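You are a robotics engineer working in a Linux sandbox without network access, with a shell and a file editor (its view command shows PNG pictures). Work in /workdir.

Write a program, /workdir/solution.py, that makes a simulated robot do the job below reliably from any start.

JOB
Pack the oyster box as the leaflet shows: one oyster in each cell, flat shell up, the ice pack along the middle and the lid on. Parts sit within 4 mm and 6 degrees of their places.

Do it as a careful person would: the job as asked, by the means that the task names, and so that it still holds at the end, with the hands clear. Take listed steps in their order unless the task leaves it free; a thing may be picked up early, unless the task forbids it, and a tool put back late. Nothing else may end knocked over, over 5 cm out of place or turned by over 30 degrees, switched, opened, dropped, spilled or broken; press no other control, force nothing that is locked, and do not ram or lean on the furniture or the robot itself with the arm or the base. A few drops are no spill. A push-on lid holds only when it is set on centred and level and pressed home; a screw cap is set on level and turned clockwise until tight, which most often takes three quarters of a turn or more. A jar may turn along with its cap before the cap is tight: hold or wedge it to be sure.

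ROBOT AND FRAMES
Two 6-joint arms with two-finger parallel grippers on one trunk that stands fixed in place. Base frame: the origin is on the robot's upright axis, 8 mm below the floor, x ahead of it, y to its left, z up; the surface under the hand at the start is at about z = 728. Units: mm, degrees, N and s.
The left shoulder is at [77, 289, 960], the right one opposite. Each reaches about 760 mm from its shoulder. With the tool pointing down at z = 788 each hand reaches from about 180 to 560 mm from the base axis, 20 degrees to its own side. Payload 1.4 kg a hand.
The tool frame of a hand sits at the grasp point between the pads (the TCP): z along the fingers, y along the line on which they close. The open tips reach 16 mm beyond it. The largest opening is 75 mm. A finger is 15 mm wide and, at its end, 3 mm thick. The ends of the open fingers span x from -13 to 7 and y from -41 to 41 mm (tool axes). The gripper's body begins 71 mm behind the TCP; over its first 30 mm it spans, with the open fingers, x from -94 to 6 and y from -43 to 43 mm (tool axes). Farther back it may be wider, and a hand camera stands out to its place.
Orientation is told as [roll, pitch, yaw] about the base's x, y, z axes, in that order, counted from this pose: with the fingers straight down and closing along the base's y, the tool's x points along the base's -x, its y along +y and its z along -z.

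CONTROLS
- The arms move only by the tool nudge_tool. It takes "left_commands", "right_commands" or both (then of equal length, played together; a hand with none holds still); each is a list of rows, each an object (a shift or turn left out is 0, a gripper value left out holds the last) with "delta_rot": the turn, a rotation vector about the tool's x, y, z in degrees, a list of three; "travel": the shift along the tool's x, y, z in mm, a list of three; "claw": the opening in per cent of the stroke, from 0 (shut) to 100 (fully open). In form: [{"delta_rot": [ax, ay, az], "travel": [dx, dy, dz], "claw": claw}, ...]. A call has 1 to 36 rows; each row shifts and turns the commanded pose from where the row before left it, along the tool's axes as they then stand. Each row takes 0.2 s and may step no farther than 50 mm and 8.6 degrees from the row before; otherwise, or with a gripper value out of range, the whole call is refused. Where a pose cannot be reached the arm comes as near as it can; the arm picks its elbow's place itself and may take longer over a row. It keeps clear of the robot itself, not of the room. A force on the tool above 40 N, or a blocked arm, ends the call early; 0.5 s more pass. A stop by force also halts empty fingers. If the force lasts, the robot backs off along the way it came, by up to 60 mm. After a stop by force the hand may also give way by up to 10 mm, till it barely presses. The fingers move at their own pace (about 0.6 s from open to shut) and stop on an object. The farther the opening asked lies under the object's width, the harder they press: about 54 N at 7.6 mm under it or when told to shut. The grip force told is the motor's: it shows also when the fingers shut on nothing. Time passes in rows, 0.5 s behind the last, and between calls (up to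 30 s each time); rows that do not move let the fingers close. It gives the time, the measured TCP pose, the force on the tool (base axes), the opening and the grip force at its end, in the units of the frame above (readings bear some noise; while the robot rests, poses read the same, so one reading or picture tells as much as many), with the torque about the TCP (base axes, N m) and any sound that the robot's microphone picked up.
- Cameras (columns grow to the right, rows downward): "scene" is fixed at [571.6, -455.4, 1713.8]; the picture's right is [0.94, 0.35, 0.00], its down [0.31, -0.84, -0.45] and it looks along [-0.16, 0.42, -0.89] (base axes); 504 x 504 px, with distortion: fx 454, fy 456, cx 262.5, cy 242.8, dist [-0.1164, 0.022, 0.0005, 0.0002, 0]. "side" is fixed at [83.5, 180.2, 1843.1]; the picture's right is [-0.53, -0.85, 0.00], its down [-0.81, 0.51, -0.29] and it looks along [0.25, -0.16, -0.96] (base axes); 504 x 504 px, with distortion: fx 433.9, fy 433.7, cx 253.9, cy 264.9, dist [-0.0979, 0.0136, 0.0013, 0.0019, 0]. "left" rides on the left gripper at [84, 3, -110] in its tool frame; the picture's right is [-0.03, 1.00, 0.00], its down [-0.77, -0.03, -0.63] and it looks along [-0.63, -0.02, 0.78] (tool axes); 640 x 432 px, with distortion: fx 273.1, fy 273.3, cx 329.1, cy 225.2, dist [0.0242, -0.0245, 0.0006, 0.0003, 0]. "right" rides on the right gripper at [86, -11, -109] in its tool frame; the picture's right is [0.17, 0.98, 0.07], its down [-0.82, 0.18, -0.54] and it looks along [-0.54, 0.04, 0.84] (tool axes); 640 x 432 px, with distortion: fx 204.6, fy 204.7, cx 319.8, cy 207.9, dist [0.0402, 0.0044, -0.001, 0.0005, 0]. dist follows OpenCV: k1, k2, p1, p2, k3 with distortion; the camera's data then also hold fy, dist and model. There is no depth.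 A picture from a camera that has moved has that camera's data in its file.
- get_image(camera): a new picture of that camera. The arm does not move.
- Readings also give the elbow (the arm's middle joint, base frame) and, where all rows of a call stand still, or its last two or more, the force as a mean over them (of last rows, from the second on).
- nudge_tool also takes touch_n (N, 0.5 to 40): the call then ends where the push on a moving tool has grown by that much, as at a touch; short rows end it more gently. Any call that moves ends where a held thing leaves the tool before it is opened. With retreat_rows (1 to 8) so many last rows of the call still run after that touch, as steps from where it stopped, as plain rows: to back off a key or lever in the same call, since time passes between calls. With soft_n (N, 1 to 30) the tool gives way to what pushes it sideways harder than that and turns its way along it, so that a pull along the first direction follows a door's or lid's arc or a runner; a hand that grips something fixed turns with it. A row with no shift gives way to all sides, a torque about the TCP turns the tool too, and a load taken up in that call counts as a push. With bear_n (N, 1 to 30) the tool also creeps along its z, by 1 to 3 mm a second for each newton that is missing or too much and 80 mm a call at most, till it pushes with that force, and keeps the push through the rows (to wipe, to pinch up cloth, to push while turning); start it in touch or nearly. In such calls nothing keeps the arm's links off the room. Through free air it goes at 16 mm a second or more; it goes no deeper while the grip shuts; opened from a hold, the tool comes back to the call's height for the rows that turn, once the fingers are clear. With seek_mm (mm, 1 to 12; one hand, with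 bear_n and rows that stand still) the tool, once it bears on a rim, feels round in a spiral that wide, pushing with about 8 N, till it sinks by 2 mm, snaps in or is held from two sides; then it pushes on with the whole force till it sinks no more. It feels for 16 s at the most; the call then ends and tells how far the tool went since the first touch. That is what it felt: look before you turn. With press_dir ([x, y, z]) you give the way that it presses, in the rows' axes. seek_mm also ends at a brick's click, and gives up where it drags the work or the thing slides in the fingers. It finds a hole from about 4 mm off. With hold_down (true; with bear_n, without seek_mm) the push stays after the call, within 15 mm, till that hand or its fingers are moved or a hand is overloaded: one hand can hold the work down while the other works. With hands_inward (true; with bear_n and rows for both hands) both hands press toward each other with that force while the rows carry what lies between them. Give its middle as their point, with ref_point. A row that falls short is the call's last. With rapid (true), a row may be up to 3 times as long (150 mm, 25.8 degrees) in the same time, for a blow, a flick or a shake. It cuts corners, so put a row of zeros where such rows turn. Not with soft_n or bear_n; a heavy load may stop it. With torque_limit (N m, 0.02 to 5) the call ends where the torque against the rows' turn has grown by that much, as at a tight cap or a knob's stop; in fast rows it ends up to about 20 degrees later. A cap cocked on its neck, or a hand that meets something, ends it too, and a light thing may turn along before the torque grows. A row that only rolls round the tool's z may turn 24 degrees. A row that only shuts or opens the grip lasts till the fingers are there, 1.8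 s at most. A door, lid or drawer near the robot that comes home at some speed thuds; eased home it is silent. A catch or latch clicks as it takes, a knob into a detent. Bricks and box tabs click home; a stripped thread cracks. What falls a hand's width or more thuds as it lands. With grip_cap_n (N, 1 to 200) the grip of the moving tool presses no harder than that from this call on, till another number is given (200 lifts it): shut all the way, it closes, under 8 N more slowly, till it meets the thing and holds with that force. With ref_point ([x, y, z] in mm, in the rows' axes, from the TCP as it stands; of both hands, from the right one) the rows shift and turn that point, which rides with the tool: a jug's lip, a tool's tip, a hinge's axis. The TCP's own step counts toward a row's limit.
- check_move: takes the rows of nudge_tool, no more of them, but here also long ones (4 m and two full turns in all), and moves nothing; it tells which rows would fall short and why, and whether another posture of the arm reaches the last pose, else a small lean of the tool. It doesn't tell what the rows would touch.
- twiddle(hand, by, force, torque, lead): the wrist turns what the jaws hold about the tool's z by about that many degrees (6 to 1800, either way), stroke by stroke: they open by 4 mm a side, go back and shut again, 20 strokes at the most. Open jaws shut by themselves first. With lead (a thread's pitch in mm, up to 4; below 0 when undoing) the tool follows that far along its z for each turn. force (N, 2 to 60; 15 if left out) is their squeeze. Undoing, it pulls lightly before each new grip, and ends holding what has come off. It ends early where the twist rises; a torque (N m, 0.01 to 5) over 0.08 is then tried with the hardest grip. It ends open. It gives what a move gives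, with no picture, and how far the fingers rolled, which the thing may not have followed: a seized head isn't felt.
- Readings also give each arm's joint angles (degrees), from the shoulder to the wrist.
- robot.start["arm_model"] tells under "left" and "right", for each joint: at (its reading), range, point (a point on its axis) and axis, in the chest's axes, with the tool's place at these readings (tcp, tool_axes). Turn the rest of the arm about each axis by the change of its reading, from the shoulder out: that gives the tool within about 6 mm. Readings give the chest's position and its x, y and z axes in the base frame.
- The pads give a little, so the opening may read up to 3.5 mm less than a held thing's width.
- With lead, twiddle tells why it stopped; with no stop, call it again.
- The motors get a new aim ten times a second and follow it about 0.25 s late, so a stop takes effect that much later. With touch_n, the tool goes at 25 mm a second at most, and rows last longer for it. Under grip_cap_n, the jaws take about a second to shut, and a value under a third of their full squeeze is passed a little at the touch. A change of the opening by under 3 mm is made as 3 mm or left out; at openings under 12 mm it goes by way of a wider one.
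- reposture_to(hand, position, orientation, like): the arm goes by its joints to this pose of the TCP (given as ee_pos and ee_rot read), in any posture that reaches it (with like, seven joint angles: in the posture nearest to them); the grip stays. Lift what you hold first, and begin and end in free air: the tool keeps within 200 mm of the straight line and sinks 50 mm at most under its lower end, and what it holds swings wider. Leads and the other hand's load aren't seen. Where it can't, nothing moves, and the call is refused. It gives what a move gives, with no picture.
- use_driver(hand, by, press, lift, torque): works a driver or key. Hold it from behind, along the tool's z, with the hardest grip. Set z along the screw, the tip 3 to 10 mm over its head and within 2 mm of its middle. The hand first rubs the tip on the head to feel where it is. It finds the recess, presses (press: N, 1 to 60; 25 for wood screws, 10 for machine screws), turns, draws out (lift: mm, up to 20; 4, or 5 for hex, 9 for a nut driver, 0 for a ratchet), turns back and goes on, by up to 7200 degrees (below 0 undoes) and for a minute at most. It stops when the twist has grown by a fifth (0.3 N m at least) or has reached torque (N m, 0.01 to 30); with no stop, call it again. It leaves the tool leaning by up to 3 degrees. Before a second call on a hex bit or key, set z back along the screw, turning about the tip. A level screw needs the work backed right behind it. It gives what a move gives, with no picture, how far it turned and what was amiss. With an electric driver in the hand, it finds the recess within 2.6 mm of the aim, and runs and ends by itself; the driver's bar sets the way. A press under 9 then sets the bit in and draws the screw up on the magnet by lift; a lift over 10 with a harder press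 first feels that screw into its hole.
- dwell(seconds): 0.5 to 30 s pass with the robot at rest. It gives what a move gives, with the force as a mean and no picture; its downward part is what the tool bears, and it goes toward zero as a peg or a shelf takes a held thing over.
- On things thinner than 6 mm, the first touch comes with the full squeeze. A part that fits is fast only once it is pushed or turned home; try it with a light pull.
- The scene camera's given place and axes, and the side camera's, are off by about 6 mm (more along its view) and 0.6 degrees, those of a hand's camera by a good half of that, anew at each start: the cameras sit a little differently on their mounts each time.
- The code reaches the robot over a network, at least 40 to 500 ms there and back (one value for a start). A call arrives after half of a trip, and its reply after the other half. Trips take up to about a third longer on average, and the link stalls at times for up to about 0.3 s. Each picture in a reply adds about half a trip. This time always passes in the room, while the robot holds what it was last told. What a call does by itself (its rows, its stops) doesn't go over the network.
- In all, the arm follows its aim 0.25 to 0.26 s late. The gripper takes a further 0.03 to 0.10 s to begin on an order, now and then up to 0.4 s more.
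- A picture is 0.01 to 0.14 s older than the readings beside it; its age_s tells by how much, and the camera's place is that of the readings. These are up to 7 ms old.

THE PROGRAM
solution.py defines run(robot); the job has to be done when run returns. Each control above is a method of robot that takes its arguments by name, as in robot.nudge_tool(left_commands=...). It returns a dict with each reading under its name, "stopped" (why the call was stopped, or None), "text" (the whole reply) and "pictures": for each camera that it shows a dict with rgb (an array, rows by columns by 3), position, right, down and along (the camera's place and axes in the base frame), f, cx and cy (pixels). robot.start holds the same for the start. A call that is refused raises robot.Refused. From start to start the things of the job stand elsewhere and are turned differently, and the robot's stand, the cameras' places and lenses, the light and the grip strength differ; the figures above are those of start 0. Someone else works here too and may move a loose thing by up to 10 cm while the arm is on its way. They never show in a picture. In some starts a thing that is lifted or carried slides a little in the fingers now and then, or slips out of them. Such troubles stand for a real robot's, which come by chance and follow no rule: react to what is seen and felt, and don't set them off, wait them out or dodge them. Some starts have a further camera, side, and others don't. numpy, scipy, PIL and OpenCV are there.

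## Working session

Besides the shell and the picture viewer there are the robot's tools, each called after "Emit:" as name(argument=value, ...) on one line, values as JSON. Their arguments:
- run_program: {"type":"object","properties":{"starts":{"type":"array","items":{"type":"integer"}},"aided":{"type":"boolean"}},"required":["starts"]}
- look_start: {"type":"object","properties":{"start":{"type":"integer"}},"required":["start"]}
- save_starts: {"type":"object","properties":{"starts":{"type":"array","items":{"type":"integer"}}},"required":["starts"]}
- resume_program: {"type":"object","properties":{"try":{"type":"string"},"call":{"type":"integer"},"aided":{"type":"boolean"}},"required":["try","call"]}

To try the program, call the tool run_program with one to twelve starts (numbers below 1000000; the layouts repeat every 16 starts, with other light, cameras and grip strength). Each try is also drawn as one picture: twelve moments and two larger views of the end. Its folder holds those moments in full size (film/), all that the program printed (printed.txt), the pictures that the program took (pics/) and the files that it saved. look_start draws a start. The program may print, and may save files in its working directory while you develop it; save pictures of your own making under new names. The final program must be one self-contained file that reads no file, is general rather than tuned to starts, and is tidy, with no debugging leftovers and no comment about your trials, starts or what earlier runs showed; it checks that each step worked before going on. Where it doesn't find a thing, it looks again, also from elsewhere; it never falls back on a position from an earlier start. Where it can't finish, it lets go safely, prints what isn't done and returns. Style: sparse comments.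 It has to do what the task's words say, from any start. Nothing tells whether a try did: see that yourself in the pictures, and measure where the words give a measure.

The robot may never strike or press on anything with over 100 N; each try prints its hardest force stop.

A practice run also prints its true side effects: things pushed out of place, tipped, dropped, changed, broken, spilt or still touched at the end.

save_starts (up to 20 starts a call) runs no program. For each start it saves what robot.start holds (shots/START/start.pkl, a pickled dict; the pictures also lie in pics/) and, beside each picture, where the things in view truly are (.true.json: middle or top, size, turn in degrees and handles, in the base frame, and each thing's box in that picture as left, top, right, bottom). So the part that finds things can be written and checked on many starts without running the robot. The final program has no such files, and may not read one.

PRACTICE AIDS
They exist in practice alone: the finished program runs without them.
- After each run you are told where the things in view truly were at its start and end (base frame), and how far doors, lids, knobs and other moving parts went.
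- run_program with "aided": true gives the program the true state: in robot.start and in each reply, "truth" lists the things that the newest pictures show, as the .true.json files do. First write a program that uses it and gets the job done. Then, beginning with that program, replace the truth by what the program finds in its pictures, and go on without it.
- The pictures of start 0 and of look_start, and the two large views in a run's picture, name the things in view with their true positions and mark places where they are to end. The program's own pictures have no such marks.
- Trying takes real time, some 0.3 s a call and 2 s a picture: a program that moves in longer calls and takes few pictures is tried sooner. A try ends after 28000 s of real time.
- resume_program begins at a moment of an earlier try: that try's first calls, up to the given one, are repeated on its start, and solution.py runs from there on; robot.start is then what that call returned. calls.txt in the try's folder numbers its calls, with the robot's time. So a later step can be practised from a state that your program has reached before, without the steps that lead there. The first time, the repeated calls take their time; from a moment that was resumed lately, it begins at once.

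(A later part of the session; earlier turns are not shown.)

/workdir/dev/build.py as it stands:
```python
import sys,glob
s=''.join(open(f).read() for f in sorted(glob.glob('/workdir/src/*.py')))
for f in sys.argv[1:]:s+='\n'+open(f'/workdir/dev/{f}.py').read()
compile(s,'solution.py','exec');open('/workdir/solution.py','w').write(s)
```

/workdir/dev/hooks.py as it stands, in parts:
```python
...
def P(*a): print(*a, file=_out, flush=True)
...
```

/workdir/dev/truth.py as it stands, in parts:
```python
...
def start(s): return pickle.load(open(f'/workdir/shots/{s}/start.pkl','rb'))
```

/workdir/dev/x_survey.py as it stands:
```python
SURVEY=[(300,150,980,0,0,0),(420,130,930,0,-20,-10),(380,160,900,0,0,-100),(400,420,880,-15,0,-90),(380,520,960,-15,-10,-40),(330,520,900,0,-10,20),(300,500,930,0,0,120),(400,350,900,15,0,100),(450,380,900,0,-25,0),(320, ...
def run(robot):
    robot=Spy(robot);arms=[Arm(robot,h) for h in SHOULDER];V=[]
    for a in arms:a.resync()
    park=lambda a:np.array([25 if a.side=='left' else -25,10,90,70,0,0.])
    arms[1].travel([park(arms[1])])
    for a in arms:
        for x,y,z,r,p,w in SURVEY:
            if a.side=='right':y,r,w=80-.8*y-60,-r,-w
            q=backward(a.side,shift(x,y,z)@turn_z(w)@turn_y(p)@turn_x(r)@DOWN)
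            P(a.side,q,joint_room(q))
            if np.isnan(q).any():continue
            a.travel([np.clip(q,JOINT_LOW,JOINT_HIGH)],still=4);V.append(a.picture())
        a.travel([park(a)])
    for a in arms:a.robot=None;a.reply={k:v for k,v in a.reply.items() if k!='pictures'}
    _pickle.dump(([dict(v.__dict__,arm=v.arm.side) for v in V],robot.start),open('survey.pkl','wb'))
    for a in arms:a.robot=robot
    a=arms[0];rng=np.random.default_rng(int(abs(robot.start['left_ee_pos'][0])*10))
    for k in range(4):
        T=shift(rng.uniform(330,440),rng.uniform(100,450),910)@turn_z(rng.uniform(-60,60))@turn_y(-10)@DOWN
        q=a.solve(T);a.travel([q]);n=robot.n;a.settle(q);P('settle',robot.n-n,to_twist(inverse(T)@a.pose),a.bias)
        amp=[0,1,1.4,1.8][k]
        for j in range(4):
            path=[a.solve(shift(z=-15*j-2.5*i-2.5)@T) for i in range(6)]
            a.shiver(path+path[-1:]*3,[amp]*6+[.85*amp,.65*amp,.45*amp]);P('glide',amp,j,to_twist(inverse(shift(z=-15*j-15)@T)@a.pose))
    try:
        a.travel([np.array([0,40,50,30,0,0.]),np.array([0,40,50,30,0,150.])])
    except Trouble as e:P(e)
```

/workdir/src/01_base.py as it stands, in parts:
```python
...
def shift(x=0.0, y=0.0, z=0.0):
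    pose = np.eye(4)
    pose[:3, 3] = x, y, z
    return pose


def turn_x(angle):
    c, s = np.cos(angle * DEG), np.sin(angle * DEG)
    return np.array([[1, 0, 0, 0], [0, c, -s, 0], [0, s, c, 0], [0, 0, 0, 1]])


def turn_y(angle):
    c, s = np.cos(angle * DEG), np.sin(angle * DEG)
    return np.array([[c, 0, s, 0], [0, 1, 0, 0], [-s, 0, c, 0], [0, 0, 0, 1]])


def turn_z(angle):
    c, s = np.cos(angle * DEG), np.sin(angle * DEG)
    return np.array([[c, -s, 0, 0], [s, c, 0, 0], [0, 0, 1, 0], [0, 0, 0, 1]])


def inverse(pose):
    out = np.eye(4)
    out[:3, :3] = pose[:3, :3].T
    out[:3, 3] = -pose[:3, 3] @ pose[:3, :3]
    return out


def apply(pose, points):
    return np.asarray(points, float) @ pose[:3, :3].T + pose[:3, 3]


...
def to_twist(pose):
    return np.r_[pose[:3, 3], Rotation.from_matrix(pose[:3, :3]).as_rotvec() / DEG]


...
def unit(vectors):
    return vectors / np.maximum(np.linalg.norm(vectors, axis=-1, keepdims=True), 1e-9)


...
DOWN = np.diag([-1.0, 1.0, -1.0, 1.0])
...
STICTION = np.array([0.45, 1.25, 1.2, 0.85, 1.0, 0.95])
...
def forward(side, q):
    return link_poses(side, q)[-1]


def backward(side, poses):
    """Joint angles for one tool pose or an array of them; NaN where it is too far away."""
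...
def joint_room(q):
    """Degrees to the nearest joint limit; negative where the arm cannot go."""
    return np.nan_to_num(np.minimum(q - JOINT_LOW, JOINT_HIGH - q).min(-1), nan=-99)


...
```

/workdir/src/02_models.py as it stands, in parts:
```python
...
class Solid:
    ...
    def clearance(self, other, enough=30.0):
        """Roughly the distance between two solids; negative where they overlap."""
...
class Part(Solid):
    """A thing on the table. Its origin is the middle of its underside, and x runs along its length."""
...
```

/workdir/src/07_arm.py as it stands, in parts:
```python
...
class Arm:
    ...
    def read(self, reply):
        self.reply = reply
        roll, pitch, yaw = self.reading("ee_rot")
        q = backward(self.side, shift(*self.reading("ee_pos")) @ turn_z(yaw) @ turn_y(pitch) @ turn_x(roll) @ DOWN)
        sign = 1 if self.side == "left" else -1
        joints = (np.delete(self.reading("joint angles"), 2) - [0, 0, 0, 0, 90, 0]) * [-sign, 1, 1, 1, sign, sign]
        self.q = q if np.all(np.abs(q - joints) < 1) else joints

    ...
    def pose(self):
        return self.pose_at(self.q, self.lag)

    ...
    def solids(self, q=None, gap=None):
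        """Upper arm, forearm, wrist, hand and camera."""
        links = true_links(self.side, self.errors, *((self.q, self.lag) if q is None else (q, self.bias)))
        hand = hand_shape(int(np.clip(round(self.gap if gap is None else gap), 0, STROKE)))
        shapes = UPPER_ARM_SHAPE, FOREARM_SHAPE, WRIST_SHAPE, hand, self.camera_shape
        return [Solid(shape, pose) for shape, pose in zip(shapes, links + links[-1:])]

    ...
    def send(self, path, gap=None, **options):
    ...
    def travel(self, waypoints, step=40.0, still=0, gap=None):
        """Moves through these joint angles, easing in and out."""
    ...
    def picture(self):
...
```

Emit:
run_program(starts=[16,17,18,19,20,21,22,23], aided=true)

```text
start 16: the program ran to its end; ended at 206 s after 89 calls; force stops 0; side effects: none; picture: runs/007_start16/film.png
truly, at the start (base frame, mm): oyster box middle [394.0, 88.0, 763.0], turned 166.0 degrees; long divider middle [554.0, 348.0, 757.0], turned -101.0 degrees; short divider middle [590.0, 341.0, 757.0], turned 79.0 degrees; short divider middle [625.0, 334.0, 757.0], turned 79.0 degrees; cupped oyster middle [371.0, -134.0, 752.0], turned 101.0 degrees; cupped oyster middle [352.0, -214.0, 752.0], turned 51.0 degrees; cupped oyster middle [311.0, -285.0, 752.0], turned 19.0 degrees; cupped oyster middle [283.0, -98.0, 752.0], turned 19.0 degrees; cupped oyster middle [249.0, -181.0, 752.0], turned 19.0 degrees; cupped oyster middle [227.0, -263.0, 752.0], turned -131.0 degrees; ice pack middle [560.0, -279.0, 737.0], turned 97.0 degrees; box lid middle [406.0, 375.0, 743.0], turned -104.0 degrees; ice pan middle [302.0, -196.0, 738.0], turned -110.0 degrees; divider block middle [590.0, 341.0, 739.0], turned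 -101.0 degrees
truly, at the end (base frame, mm): oyster box middle [394.0, 88.0, 763.0], turned 166.0 degrees; long divider middle [554.0, 348.0, 757.0], turned -101.0 degrees; short divider middle [590.0, 341.0, 757.0], turned 79.0 degrees; short divider middle [625.0, 334.0, 757.0], turned 79.0 degrees; cupped oyster middle [371.0, -134.0, 752.0], turned 101.0 degrees; cupped oyster middle [352.0, -214.0, 752.0], turned 51.0 degrees; cupped oyster middle [311.0, -285.0, 752.0], turned 19.0 degrees; cupped oyster middle [283.0, -98.0, 752.0], turned 19.0 degrees; cupped oyster middle [249.0, -181.0, 752.0], turned 19.0 degrees; cupped oyster middle [227.0, -263.0, 752.0], turned -131.0 degrees; ice pack middle [560.0, -279.0, 737.0], turned 97.0 degrees; box lid middle [406.0, 375.0, 743.0], turned -104.0 degrees; ice pan middle [302.0, -196.0, 738.0], turned -110.0 degrees; leaflet middle [721.0, 23.0, 853.0], turned -97.0 degrees; divider block middle [590.0, 341.0, 739.0], turned -101.0 degrees

start 17: the program ran to its end; ended at 240 s after 91 calls; force stops 0; side effects: none; picture: runs/007_start17/film.png
truly, at the start (base frame, mm): oyster box middle [472.0, 80.0, 755.0], turned -178.0 degrees; long divider middle [629.0, 352.0, 748.0], turned -104.0 degrees; short divider middle [666.0, 343.0, 748.0], turned 76.0 degrees; short divider middle [702.0, 333.0, 748.0], turned 76.0 degrees; cupped oyster middle [429.0, -122.0, 743.0], turned -162.0 degrees; cupped oyster middle [411.0, -224.0, 743.0], turned -82.0 degrees; cupped oyster middle [389.0, -297.0, 743.0], turned -66.0 degrees; cupped oyster middle [330.0, -128.0, 743.0], turned -102.0 degrees; cupped oyster middle [307.0, -205.0, 743.0], turned 81.0 degrees; cupped oyster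 middle [277.0, -294.0, 743.0], turned -83.0 degrees; ice pack middle [571.0, -294.0, 728.0], turned -74.0 degrees; box lid middle [467.0, 395.0, 734.0], turned -103.0 degrees; ice pan middle [364.0, -206.0, 728.0], turned -102.0 degrees; divider block middle [666.0, 343.0, 729.0], turned -104.0 degrees
truly, at the end (base frame, mm): oyster box middle [472.0, 80.0, 755.0], turned -178.0 degrees; long divider middle [629.0, 352.0, 748.0], turned -104.0 degrees; short divider middle [666.0, 343.0, 748.0], turned 76.0 degrees; short divider middle [702.0, 333.0, 748.0], turned 76.0 degrees; cupped oyster middle [429.0, -122.0, 743.0], turned -162.0 degrees; cupped oyster middle [411.0, -224.0, 743.0], turned -82.0 degrees; cupped oyster middle [389.0, -297.0, 743.0], turned -66.0 degrees; cupped oyster middle [330.0, -128.0, 743.0], turned -102.0 degrees; cupped oyster middle [307.0, -205.0, 743.0], turned 81.0 degrees; cupped oyster middle [277.0, -294.0, 743.0], turned -83.0 degrees; ice pack middle [571.0, -294.0, 728.0], turned -74.0 degrees; box lid middle [467.0, 395.0, 734.0], turned -103.0 degrees; ice pan middle [364.0, -206.0, 728.0], turned -102.0 degrees; leaflet middle [832.0, 116.0, 843.0], turned -98.0 degrees; divider block middle [666.0, 343.0, 729.0], turned -104.0 degrees

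start 18: the program ran to its end; ended at 216 s after 90 calls; force stops 0; side effects: none; picture: runs/007_start18/film.png
truly, at the start (base frame, mm): oyster box middle [419.0, 125.0, 761.0], turned -91.0 degrees; long divider middle [624.0, 442.0, 747.0], turned -92.0 degrees; short divider middle [672.0, 441.0, 755.0], turned 88.0 degrees; short divider middle [708.0, 439.0, 755.0], turned 88.0 degrees; cupped oyster middle [481.0, -124.0, 751.0], turned -123.0 degrees; cupped oyster middle [460.0, -200.0, 751.0], turned -147.0 degrees; cupped oyster middle [439.0, -289.0, 751.0], turned 120.0 degrees; cupped oyster middle [378.0, -96.0, 751.0], turned -180.0 degrees; cupped oyster middle [361.0, -176.0, 751.0], turned 105.0 degrees; cupped oyster middle [326.0, -280.0, 751.0], turned -160.0 degrees; ice pack middle [702.0, -209.0, 736.0], turned -121.0 degrees; box lid middle [464.0, 415.0, 742.0], turned -81.0 degrees; ice pan middle [393.0, -201.0, 737.0], turned -103.0 degrees; divider block middle [672.0, 441.0, 738.0], turned -92.0 degrees
truly, at the end (base frame, mm): oyster box middle [419.0, 125.0, 761.0], turned -91.0 degrees; long divider middle [624.0, 442.0, 747.0], turned -92.0 degrees; short divider middle [672.0, 441.0, 755.0], turned 88.0 degrees; short divider middle [708.0, 439.0, 755.0], turned 88.0 degrees; cupped oyster middle [481.0, -124.0, 751.0], turned -123.0 degrees; cupped oyster middle [460.0, -200.0, 751.0], turned -147.0 degrees; cupped oyster middle [439.0, -289.0, 751.0], turned 120.0 degrees; cupped oyster middle [378.0, -96.0, 751.0], turned -180.0 degrees; cupped oyster middle [361.0, -176.0, 751.0], turned 105.0 degrees; cupped oyster middle [326.0, -280.0, 751.0], turned -160.0 degrees; ice pack middle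 [702.0, -209.0, 736.0], turned -121.0 degrees; box lid middle [464.0, 415.0, 742.0], turned -81.0 degrees; ice pan middle [393.0, -201.0, 737.0], turned -103.0 degrees; leaflet middle [812.0, 96.0, 852.0], turned -95.0 degrees; divider block middle [672.0, 441.0, 738.0], turned -92.0 degrees

start 19: the program ran to its end; ended at 233 s after 89 calls; force stops 0; side effects: none; picture: runs/007_start19/film.png
truly, at the start (base frame, mm): oyster box middle [343.0, 253.0, 746.0], turned -168.0 degrees; long divider middle [375.0, 563.0, 739.0], turned -84.0 degrees; short divider middle [410.0, 566.0, 739.0], turned 96.0 degrees; short divider middle [445.0, 570.0, 739.0], turned 96.0 degrees; cupped oyster middle [399.0, 33.0, 735.0], turned -57.0 degrees; cupped oyster middle [403.0, -29.0, 735.0], turned -80.0 degrees; cupped oyster middle [414.0, -124.0, 735.0], turned -100.0 degrees; cupped oyster middle [291.0, 24.0, 735.0], turned 146.0 degrees; cupped oyster middle [318.0, -83.0, 735.0], turned -72.0 degrees; cupped oyster middle [327.0, -149.0, 735.0], turned 134.0 degrees; ice pack middle [590.0, -35.0, 721.0], turned 111.0 degrees; box lid middle [215.0, 547.0, 727.0], turned -83.0 degrees; yellow gift tin middle [483.0, -639.0, 723.0], turned 37.0 degrees; leaflet middle [643.0, 342.0, 836.0], turned -79.0 degrees; ice pan middle [360.0, -56.0, 721.0], turned -76.0 degrees; divider block middle [410.0, 566.0, 722.0], turned -84.0 degrees
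truly, at the end (base frame, mm): oyster box middle [343.0, 253.0, 746.0], turned -168.0 degrees; long divider middle [375.0, 563.0, 739.0], turned -84.0 degrees; short divider middle [410.0, 566.0, 739.0], turned 96.0 degrees; short divider middle [445.0, 570.0, 739.0], turned 96.0 degrees; cupped oyster middle [399.0, 33.0, 735.0], turned -57.0 degrees; cupped oyster middle [403.0, -29.0, 735.0], turned -80.0 degrees; cupped oyster middle [414.0, -124.0, 735.0], turned -100.0 degrees; cupped oyster middle [291.0, 24.0, 735.0], turned 146.0 degrees; cupped oyster middle [318.0, -83.0, 735.0], turned -72.0 degrees; cupped oyster middle [327.0, -149.0, 735.0], turned 134.0 degrees; ice pack middle [590.0, -35.0, 721.0], turned 111.0 degrees; box lid middle [215.0, 547.0, 727.0], turned -83.0 degrees; leaflet middle [643.0, 342.0, 836.0], turned -79.0 degrees; yellow gift tin middle [483.0, -639.0, 723.0], turned 37.0 degrees

start 20: the program ran to its end; ended at 208 s after 88 calls; force stops 0; side effects: none; picture: runs/007_start20/film.png
truly, at the start (base frame, mm): oyster box middle [476.0, 128.0, 750.0], turned -7.0 degrees; long divider middle [574.0, 465.0, 744.0], turned -89.0 degrees; short divider middle [610.0, 465.0, 744.0], turned 91.0 degrees; short divider middle [646.0, 465.0, 744.0], turned 91.0 degrees; cupped oyster middle [525.0, -121.0, 738.0], turned 18.0 degrees; cupped oyster middle [495.0, -184.0, 738.0], turned 62.0 degrees; cupped oyster middle [500.0, -266.0, 738.0], turned -12.0 degrees; cupped oyster middle [412.0, -92.0, 738.0], turned 41.0 degrees; cupped oyster middle [394.0, -162.0, 738.0], turned -163.0 degrees; cupped oyster middle [377.0, -255.0, 738.0], turned -89.0 degrees; ice pack middle [728.0, -130.0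, 725.0], turned 160.0 degrees; box lid middle [425.0, 452.0, 731.0], turned 91.0 degrees; divider block middle [610.0, 465.0, 726.0], turned -89.0 degrees; yellow gift tin middle [453.0, -725.0, 727.0], turned 18.0 degrees; ice pan middle [447.0, -173.0, 724.0], turned -102.0 degrees
truly, at the end (base frame, mm): oyster box middle [476.0, 128.0, 750.0], turned -7.0 degrees; long divider middle [574.0, 465.0, 744.0], turned -89.0 degrees; short divider middle [610.0, 465.0, 744.0], turned 91.0 degrees; short divider middle [646.0, 465.0, 744.0], turned 91.0 degrees; cupped oyster middle [525.0, -121.0, 738.0], turned 18.0 degrees; cupped oyster middle [495.0, -184.0, 738.0], turned 62.0 degrees; cupped oyster middle [500.0, -266.0, 738.0], turned -12.0 degrees; cupped oyster middle [412.0, -92.0, 738.0], turned 41.0 degrees; cupped oyster middle [394.0, -162.0, 738.0], turned -163.0 degrees; cupped oyster middle [377.0, -255.0, 738.0], turned -89.0 degrees; ice pack middle [728.0, -130.0, 725.0], turned 160.0 degrees; box lid middle [425.0, 452.0, 731.0], turned 91.0 degrees; leaflet middle [804.0, 193.0, 840.0], turned -86.0 degrees; ice pan middle [447.0, -173.0, 724.0], turned -102.0 degrees; yellow gift tin middle [453.0, -725.0, 727.0], turned 18.0 degrees

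start 21: the program ran to its end; ended at 203 s after 89 calls; force stops 0; side effects: none; picture: runs/007_start21/film.png
truly, at the start (base frame, mm): oyster box middle [350.0, 322.0, 761.0], turned 99.0 degrees; long divider middle [341.0, 602.0, 755.0], turned -89.0 degrees; short divider middle [375.0, 603.0, 755.0], turned 91.0 degrees; short divider middle [409.0, 604.0, 755.0], turned 91.0 degrees; cupped oyster middle [366.0, 39.0, 750.0], turned -77.0 degrees; cupped oyster middle [397.0, -47.0, 750.0], turned 81.0 degrees; cupped oyster middle [430.0, -99.0, 750.0], turned -91.0 degrees; cupped oyster middle [277.0, 23.0, 750.0], turned -161.0 degrees; cupped oyster middle [290.0, -67.0, 750.0], turned -18.0 degrees; cupped oyster middle [327.0, -158.0, 750.0], turned -134.0 degrees; ice pack middle [663.0, -4.0, 737.0], turned -133.0 degrees; box lid middle [148.0, 596.0, 742.0], turned -71.0 degrees; yellow gift tin middle [459.0, -599.0, 740.0], turned 8.0 degrees; ice pan middle [344.0, -51.0, 737.0], turned -74.0 degrees; divider block middle [375.0, 603.0, 738.0], turned -89.0 degrees; leaflet middle [623.0, 453.0, 853.0], turned -73.0 degrees
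truly, at the end (base frame, mm): oyster box middle [350.0, 322.0, 761.0], turned 99.0 degrees; long divider middle [341.0, 602.0, 755.0], turned -89.0 degrees; short divider middle [375.0, 603.0, 755.0], turned 91.0 degrees; short divider middle [409.0, 604.0, 755.0], turned 91.0 degrees; cupped oyster middle [366.0, 39.0, 750.0], turned -77.0 degrees; cupped oyster middle [397.0, -47.0, 750.0], turned 81.0 degrees; cupped oyster middle [430.0, -99.0, 750.0], turned -91.0 degrees; cupped oyster middle [277.0, 23.0, 750.0], turned -161.0 degrees; cupped oyster middle [290.0, -67.0, 750.0], turned -18.0 degrees; cupped oyster middle [327.0, -158.0, 750.0], turned -134.0 degrees; ice pack middle [663.0, -4.0, 737.0], turned -133.0 degrees; box lid middle [148.0, 596.0, 742.0], turned -71.0 degrees; yellow gift tin middle [459.0, -599.0, 740.0], turned 8.0 degrees; leaflet middle [623.0, 453.0, 853.0], turned -73.0 degrees; blue gift box left inner wall middle [517.0, -756.0, 729.0], turned to 0.0 degrees (shut 90.0, open 0.0)
truly, parts that move: blue gift box left inner wall turns from 90 (shut) to 0 (open) degrees: 0 at the start, 0 to 0 on the way, 0 at the end

start 22: the program ran to its end; ended at 214 s after 90 calls; force stops 0; side effects: none; picture: runs/007_start22/film.png
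truly, at the start (base frame, mm): oyster box middle [437.0, 142.0, 743.0], turned -173.0 degrees; long divider middle [542.0, 415.0, 737.0], turned -102.0 degrees; short divider middle [574.0, 408.0, 737.0], turned 78.0 degrees; short divider middle [607.0, 401.0, 737.0], turned 78.0 degrees; cupped oyster middle [367.0, -126.0, 734.0], turned -87.0 degrees; cupped oyster middle [367.0, -215.0, 734.0], turned -159.0 degrees; cupped oyster middle [343.0, -305.0, 734.0], turned 168.0 degrees; cupped oyster middle [270.0, -130.0, 734.0], turned -90.0 degrees; cupped oyster middle [251.0, -217.0, 734.0], turned -17.0 degrees; cupped oyster middle [228.0, -319.0, 734.0], turned -120.0 degrees; ice pack middle [598.0, -197.0, 720.0], turned 81.0 degrees; box lid middle [378.0, 481.0, 725.0], turned -102.0 degrees; ice pan middle [309.0, -222.0, 721.0], turned -97.0 degrees; divider block middle [574.0, 408.0, 721.0], turned -102.0 degrees; leaflet middle [739.0, 154.0, 836.0], turned -95.0 degrees
truly, at the end (base frame, mm): oyster box middle [437.0, 142.0, 743.0], turned -173.0 degrees; long divider middle [542.0, 415.0, 737.0], turned -102.0 degrees; short divider middle [574.0, 408.0, 737.0], turned 78.0 degrees; short divider middle [607.0, 401.0, 737.0], turned 78.0 degrees; cupped oyster middle [367.0, -126.0, 734.0], turned -87.0 degrees; cupped oyster middle [367.0, -215.0, 734.0], turned -159.0 degrees; cupped oyster middle [343.0, -305.0, 734.0], turned 168.0 degrees; cupped oyster middle [270.0, -130.0, 734.0], turned -90.0 degrees; cupped oyster middle [251.0, -217.0, 734.0], turned -17.0 degrees; cupped oyster middle [228.0, -319.0, 734.0], turned -120.0 degrees; ice pack middle [598.0, -197.0, 720.0], turned 81.0 degrees; box lid middle [378.0, 481.0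, 725.0], turned -102.0 degrees; ice pan middle [309.0, -222.0, 721.0], turned -97.0 degrees; leaflet middle [739.0, 154.0, 836.0], turned -95.0 degrees; divider block middle [574.0, 408.0, 721.0], turned -102.0 degrees

start 23: the program ran to its end; ended at 195 s after 86 calls; force stops 0; side effects: none; picture: runs/007_start23/film.png
truly, at the start (base frame, mm): oyster box middle [395.0, 243.0, 755.0], turned 124.0 degrees; long divider middle [506.0, 578.0, 748.0], turned -66.0 degrees; short divider middle [541.0, 593.0, 748.0], turned 114.0 degrees; short divider middle [575.0, 609.0, 748.0], turned 114.0 degrees; cupped oyster middle [481.0, 4.0, 743.0], turned -83.0 degrees; cupped oyster middle [507.0, -85.0, 743.0], turned -65.0 degrees; cupped oyster middle [490.0, -170.0, 743.0], turned -127.0 degrees; cupped oyster middle [395.0, -9.0, 743.0], turned 151.0 degrees; cupped oyster middle [401.0, -91.0, 743.0], turned 115.0 degrees; cupped oyster middle [384.0, -181.0, 743.0], turned -85.0 degrees; ice pack middle [731.0, -45.0, 728.0], turned -148.0 degrees; box lid middle [308.0, 565.0, 735.0], turned 106.0 degrees; ice pan middle [444.0, -95.0, 728.0], turned -81.0 degrees; yellow gift tin middle [574.0, -632.0, 730.0], turned -35.0 degrees
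truly, at the end (base frame, mm): oyster box middle [395.0, 243.0, 755.0], turned 124.0 degrees; long divider middle [506.0, 578.0, 748.0], turned -66.0 degrees; short divider middle [541.0, 593.0, 748.0], turned 114.0 degrees; short divider middle [575.0, 609.0, 748.0], turned 114.0 degrees; cupped oyster middle [481.0, 4.0, 743.0], turned -83.0 degrees; cupped oyster middle [507.0, -85.0, 743.0], turned -65.0 degrees; cupped oyster middle [490.0, -170.0, 743.0], turned -127.0 degrees; cupped oyster middle [395.0, -9.0, 743.0], turned 151.0 degrees; cupped oyster middle [401.0, -91.0, 743.0], turned 115.0 degrees; cupped oyster middle [384.0, -181.0, 743.0], turned -85.0 degrees; ice pack middle [731.0, -45.0, 728.0], turned -148.0 degrees; box lid middle [308.0, 565.0, 735.0], turned 106.0 degrees; leaflet middle [762.0, 273.0, 843.0], turned -73.0 degrees; yellow gift tin middle [574.0, -632.0, 730.0], turned -35.0 degrees; ice pan middle [444.0, -95.0, 728.0], turned -81.0 degrees
```

```bash
cd /workdir; head -24 runs/007_start16/out.txt; for s in 16 17 18; do tail -21 runs/007_start$s/out.txt; done; sed -n '1p;3p' runs/007_start16/texts.txt | cut -c1-500; tail -2 runs/007_start16/texts.txt | cut -c1-1200; cut -d' ' -f2 runs/007_start16/texts.txt | paste - <(grep -o 'real [0-9.]*' runs/007_start16/texts.txt) | awk '{s[$1]+=$3;n[$1]++}END{for(k in s)print k,n[k],s[k]}'; ls runs/007_start16
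```

```text
left [-27.84  10.68  92.88  76.44  -0.    27.84] 8.561804281329032
left [-25.89  19.76  92.51  48.44   5.37  14.98] 36.55669198577191
left [-30.41  21.88  96.74  61.38  -0.   -69.59] 23.61961821505387
left [  11.22   33.65   85.64   75.43    2.89 -100.85] 9.569962288649663
left [ 34.06  43.42  49.73  98.89 -13.44 -76.8 ] -13.885086324834205
left [ 38.42  19.03  99.7   51.77  -3.15 -18.16] 33.23153829445111
left [ 47.52  12.06 102.64  65.3   -0.    72.48] 19.700824594781324
left [15.06 32.09 83.47 79.39  1.31 85.12] 5.607719005981139
left [ 12.54  16.99 104.26  34.27  -5.27 -11.4 ] 50.725195931296376
left [  8.7   17.93 104.16  65.82   1.21  -8.62] 19.182027751313285
left [-17.28  26.71  98.77  45.11  18.4  -13.37] 39.8889423176103
left [-24.47  26.01  91.65  72.34   0.09  89.47] 12.662834494252962
right [ 35.15  16.55  85.56  77.88  -0.   -35.15] 7.1153903493368205
right [ 31.75  24.86  85.3   51.16  -7.28 -20.55] 33.83771417233375
right [36.99 28.11 87.68 64.21 -0.   63.01] 20.788154075604183
right [ 4.18 32.31 87.79 74.86  1.08 85.96] 10.144855210632201
right [-18.32  26.22  77.02  84.67  16.18  60.77] 0.3282590128656011
right [-19.59   6.16 115.65  48.18  -0.07  -0.4 ] 36.81728355052469
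right [-28.45  -4.05 119.95  64.1   -0.   -91.55] 20.899187113971976
right [ -1.65  29.13  88.04  77.69   2.15 -98.07] 7.312946612526687
right [  2.55  15.14 106.73  33.14  -1.08  -2.31] 51.85674406840684
right [  6.98  17.66 104.53  65.76   0.97  -6.91] 19.2427303918177
right [ 26.63  32.96  88.92  51.91 -19.67   3.57] 33.09029984299393
right [ 30.39  30.46  84.94  74.55   0.93 -95.31] 10.446600313536848
settle 3 [-0.11  0.43  0.6  -0.04  0.08 -0.04] [-0.25 -0.43 -0.06 -0.18 -0.07 -0.05]
glide 0 0 [-3.2  -0.79 -7.04  0.33 -0.63 -0.16]
glide 0 1 [ -7.19  -2.86 -13.02   0.93  -1.45  -0.24]
glide 0 2 [ -7.3   -2.78 -12.92   0.93  -1.46  -0.24]
glide 0 3 [ -7.81  -3.83 -12.05   0.93  -1.46  -0.23]
settle 4 [ 0.25  0.03 -0.28  0.08 -0.04  0.13] [ 0.   -1.03  0.12  0.1  -0.12 -0.1 ]
glide 1 0 [-1.65 -0.97 -7.22  0.47 -0.55  0.07]
glide 1 1 [ -4.14  -1.73 -12.46   0.97  -1.17  -0.04]
glide 1 2 [ -5.23  -2.25 -13.14   1.17  -1.5   -0.14]
glide 1 3 [ -4.33  -1.05 -10.73   0.74  -1.08  -0.17]
settle 4 [-0.48 -0.76 -1.07  0.08 -0.13  0.06] [ 0.1  -0.73  0.3  -0.05 -0.13 -0.24]
glide 1.4 0 [-0.35  0.29 -5.57  0.08 -0.44  0.05]
glide 1.4 1 [-2.89  0.71 -7.67  0.08 -1.07  0.03]
glide 1.4 2 [-0.72  0.66 -6.17 -0.03 -0.55  0.04]
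glide 1.4 3 [-3.82  0.64 -7.62 -0.03 -1.18  0.04]
settle 3 [ 1.41  0.54 -0.12  0.03  0.1   0.02] [-0.24 -0.94  0.13  0.13 -0.3  -0.2 ]
glide 1.8 0 [-0.86 -0.8  -4.99 -0.23 -0.2   0.25]
glide 1.8 1 [-2.24 -0.24 -8.31 -0.74 -0.63  0.35]
glide 1.8 2 [-2.22 -0.25 -7.87 -0.5  -0.52  0.46]
glide 1.8 3 [-2.35  0.98 -8.93 -0.74 -0.74  0.31]
the left arm was stopped: it fell short
settle 4 [-0.25 -0.3   1.31 -0.01  0.22 -0.16] [-0.33 -0.13 -0.22 -0.09 -0.04 -0.24]
glide 0 0 [-3.03 -0.8  -4.72 -0.02 -0.47 -0.17]
glide 0 1 [-4.82 -1.08 -8.94  0.09 -1.22 -0.16]
glide 0 2 [ -5.89  -0.8  -12.01   0.2   -1.75  -0.18]
glide 0 3 [ -6.49  -1.16 -12.77   0.2   -1.86  -0.16]
settle 4 [ 1.81  0.26 -0.68 -0.13  0.13 -0.02] [-0.14 -0.39 -0.4  -0.02 -0.06 -0.34]
glide 1 0 [-1.18 -1.04 -5.86  0.67 -0.81 -0.19]
glide 1 1 [-3.28 -3.54 -9.05  0.89 -0.99 -0.04]
glide 1 2 [-2.15 -3.12 -7.9   0.7  -0.89  0.09]
glide 1 3 [-3.09 -2.91 -7.85  0.78 -0.89 -0.06]
settle 4 [ 0.01  0.95  0.87 -0.1   0.11 -0.17] [-0.22 -0.46 -0.55  0.14  0.02  0.04]
glide 1.4 0 [-1.8  -1.08 -5.3   0.59 -0.4  -0.27]
glide 1.4 1 [-3.15 -3.1  -8.14  1.11 -0.72 -0.24]
glide 1.4 2 [-2.32 -1.75 -8.66  0.9  -0.61 -0.24]
glide 1.4 3 [ -3.56  -2.04 -10.56   0.86  -0.6   -0.37]
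settle 4 [ 1.1   0.16 -0.14  0.    0.24  0.01] [-0.38 -0.58 -0.44 -0.01 -0.04 -0.21]
glide 1.8 0 [-2.83 -1.15 -5.51  0.34 -0.89  0.14]
glide 1.8 1 [-3.55 -1.02 -9.02  0.35 -0.97  0.25]
glide 1.8 2 [-6.87 -1.1  -9.01  0.36 -1.39  0.34]
glide 1.8 3 [-4.94 -1.55 -6.85  0.36 -1.2   0.26]
the left arm was stopped: it fell short
settle 4 [-0.01  0.39  0.53 -0.14 -0.07 -0.03] [-0.14 -0.15 -0.19 -0.05 -0.26 -0.03]
glide 0 0 [-2.37  2.02 -7.46 -0.84 -0.58  0.04]
glide 0 1 [-3.13  3.42 -9.36 -1.15 -0.79  0.01]
glide 0 2 [-2.52  3.58 -8.43 -1.17 -0.79 -0.01]
glide 0 3 [-3.89  4.6  -8.58 -1.15 -0.9  -0.  ]
settle 4 [ 0.57  0.35 -0.14 -0.14  0.16  0.05] [-0.28 -0.51 -0.32  0.44 -0.2   0.06]
glide 1 0 [ 0.68  0.5  -4.5  -0.04 -0.36  0.01]
glide 1 1 [-2.17  0.31 -8.46 -0.04 -0.97  0.02]
glide 1 2 [-0.89  0.49 -7.77 -0.04 -0.76  0.02]
glide 1 3 [-1.41 -0.13 -7.13 -0.04 -0.54  0.04]
settle 4 [ 0.07  0.17 -1.48  0.02 -0.05 -0.1 ] [-0.18  0.1  -0.45  0.16 -0.14  0.01]
glide 1.4 0 [-1.48 -0.57 -5.88  0.06 -0.67  0.14]
glide 1.4 1 [-3.53 -1.44 -6.97  0.08 -0.86  0.27]
glide 1.4 2 [-2.75 -0.59 -7.68  0.08 -0.75  0.24]
glide 1.4 3 [-1.89 -0.23 -5.26  0.08 -0.33  0.23]
settle 3 [-0.21  0.34  0.26  0.16  0.02  0.04] [-0.27 -0.66 -0.31  0.29 -0.41 -0.01]
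glide 1.8 0 [ 0.73 -2.81 -3.53  0.31 -0.08  0.26]
glide 1.8 1 [-1.02  1.14 -7.69 -0.52 -0.82  0.27]
glide 1.8 2 [-2.5   0.8  -6.55 -0.4  -0.82  0.32]
glide 1.8 3 [-4.14  0.54 -9.27 -0.58 -0.91  0.47]
the left arm was stopped: it fell short
1 reposture_to {'hand': 'left', 'position': [264.4, 456.5, 988.8], 'orientation': [0.4, 0.5, 0.4]} real 0.6 time_s: 0.8 | left_ee_pos: [264.2, 456.6, 988.8] | left_ee_rot: [0.4, 0.5, 0.4] | left_contact_force: [-0.6, 0.7, -0.1] | left_ft_torque: [-0.01, 0.0, 0.01] | left_finger_gap: 75.0 | left_gripper_force: 0.1 | left_joint angles: [-32.0, 4.9, 0.0, 97.6, 77.8, 90.6, -31.6] | left_elbow: [96.1, 322.9, 1223.1] | right_ee_pos: [302.4, -138.0, 980.9] | right_ee_rot: [0.7, 0.3, 0.2] | right_contac
3 nudge_tool {'right_commands': 12} real 2.3 time_s: 4.5 | left_ee_pos: [264.3, 456.5, 988.8] | left_ee_rot: [0.4, 0.5, 0.4] | left_contact_force: [-0.5, -0.3, 0.0] | left_ft_torque: [0.06, 0.0, 0.0] | left_finger_gap: 75.0 | left_gripper_force: 0.1 | left_joint angles: [-32.0, 4.9, 0.0, 97.6, 77.8, 90.6, -31.6] | left_elbow: [96.1, 322.9, 1223.1] | right_ee_pos: [341.4, -429.6, 982.2] | right_ee_rot: [-0.1, -7.1, -25.6] | right_contact_force: [1.3, 0.2, -2.6] | right_ft_torque: [0.0, 0.08, -0.0
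88 nudge_tool {'left_commands': 36} real 5.6 time_s: 205.6 | left_ee_pos: [708.6, 265.2, 1121.4] | left_ee_rot: [-56.5, 23.1, 104.6] | left_contact_force: [-14.2, -0.3, -6.0] | left_ft_torque: [0.03, 0.02, 0.03] | left_finger_gap: 75.0 | left_gripper_force: 0.1 | left_joint angles: [-0.5, 39.2, 0.0, 50.5, 30.8, 89.6, 116.9] | left_elbow: [247.0, 302.2, 1165.0] | left hand out of reach, approached as far as the arm can: row 36 (row 36: joint 6 at its end (1 is at the shoulder); short by 3.0 mm and 5.0 degrees) | right_ee_pos: [347.0, -434.0, 989.6] | right_ee_rot: [-0.6, -9.1, -25.4] | right_contact_force: [7.7, -1.9, 3.6] | right_ft_torque: [-0.08, 0.09, -0.06] | right_finger_gap: 75.0 | right_gripper_force: 0.0 | right_joint angles: [-24.8, 11.1, 0.0, 89.4, 70.5, 90.7, 0.6] | right_elbow: [124.1, -330.0, 1219.1] | left joints allow a turn about the tool's z of: [30.0, 0.0] | chest position: [-0.0, 0.1, 959.9] | chest axes: [[1.0, 0.0, 0.0], [0.0, 1.0, 0.0], [0.0, 0.0, 1.0]]
89 reposture_to {'hand': 'left', 'position': [708.6, 265.2, 1121.4], 'orientation': [-56.5, 23.1, 104.6]} real 1.4 time_s: 206.3 | left_ee_pos: [708.6, 266.2, 1123.1] | left_ee_rot: [-56.7, 23.3, 104.7] | left_contact_force: [3.2, 0.3, 1.7] | left_ft_torque: [0.01, 0.07, 0.01] | left_finger_gap: 75.0 | left_gripper_force: 0.0 | left_joint angles: [-0.6, 39.1, 0.0, 50.5, 30.7, 89.6, 117.1] | left_elbow: [246.1, 302.0, 1165.1] | right_ee_pos: [347.0, -434.0, 989.6] | right_ee_rot: [-0.6, -9.1, -25.4] | right_contact_force: [7.6, -2.1, 3.3] | right_ft_torque: [-0.03, 0.07, -0.07] | right_finger_gap: 75.0 | right_gripper_force: 0.0 | right_joint angles: [-24.8, 11.1, 0.0, 89.4, 70.5, 90.7, 0.6] | right_elbow: [124.1, -330.0, 1219.1] | chest position: [-0.0, 0.1, 959.9] | chest axes: [[1.0, 0.0, 0.0], [0.0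, 1.0, 0.0], [0.0, 0.0, 1.0]]
get_image 24 36.5
reposture_to 3 2.8
nudge_tool 62 157.4
calls.txt
film
film.png
out.txt
pics
printed.txt
solution.py
survey.pkl
texts.txt
```

```bash
cd /workdir; python3 - <<'E'
s=open('dev/x_survey.py').read()
s=s.replace('(380,520,960,-15,-10,-40)','(350,520,900,-15,-15,-25)')
s=s[:s.index("    a=arms[0];rng")]+'''    rng=np.random.default_rng(int(abs(robot.start['left_ee_pos'][0])*10));L=[]
    lf=[t for t in robot.start['truth'] if t['name']=='leaflet']
    if lf:
        t=lf[0];leaf=Part('leaflet',1,shift(*t['centre'][:2],t['foot_top_z'][0])@turn_z(t['yaw']));c=apply(leaf.pose,[157,6,160]);n=leaf.pose[:3,:3]@[0,-.81,.58];best=None
        for _ in range(6000):
            a=arms[rng.integers(2)];d=rng.uniform(120,260);e=unit(n+rng.normal(size=3)*.3);z=-e;x=unit(np.cross(z,rng.normal(size=3)))
            C=shift(*(c+e*d));C[:3,:3]=np.c_[x,np.cross(z,x),z];q=backward(a.side,C@turn_x(-22)@inverse(a.mount))
            if joint_room(q)>0 and (best is None or d/(e@n)<best[0]) and min(s.clearance(leaf,60) for s in a.solids(q))>45 and forward(a.side,q)[2,3]>880:best=d/(e@n),a,q
        if best:
            _,a,q=best;P('leaf',best);a.travel([q+[0,-15,0,0,0,0],q],still=3);cv2.imwrite('panel.png',a.picture().rgb[...,::-1]);a.travel([q+[0,-15,0,0,0,0],park(a)])
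    a=arms[0];S=STICTION
    for k in range(3):
        T=shift([300,400,500][k],rng.uniform(200,400),900)@turn_z(rng.uniform(-60,60))@turn_y(-15)@DOWN
        if k==2:T=shift(470,300,900)@turn_y(-5)@DOWN
        q=backward('left',T);a.travel([q])
        for rep in range(12):
            d=rng.choice([-1,1],6);n=[3,6][rep%2];st=[0,2][rep//2%2]
            c0=q-2*d*S;c1=q+.75*d*S
            a.send([c0,c0]+list(np.linspace(c0,c1,n+1)[1:])+[c1]*st);L.append(('A',k,d,n,st,q,a.aim,a.q))
        for rep in range(2):
            q1=backward('left',shift(z=-30)@T);d=np.where(q1>q-1e-6,1,-1);c0=q-2*d*S;c1=q+.75*d*S
            a.send([c0,c0]+list(np.linspace(c0,c1,5)[1:]));P('hover',to_twist(shift(*T[:3,3]*-1)@forward('left',a.q)@inverse(T)@shift(*T[:3,3])),a.aim-a.q,q1-q)
            for j in range(4):
                Ts=[shift(z=-12*j-12*(i+1)/(2+2*rep))@T for i in range(2+2*rep)]
                a.send([backward('left',X)+.75*d*S for X in Ts]);X=Ts[-1];P('  down',to_twist(shift(*X[:3,3]*-1)@forward('left',a.q)@inverse(X)@shift(*X[:3,3])),a.aim-a.q)
    _pickle.dump(L,open('fric.pkl','wb'))
'''
open('dev/x_survey.py','w').write(s)
E
python3 dev/build.py hooks x_survey
```

```text
(no output)
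```

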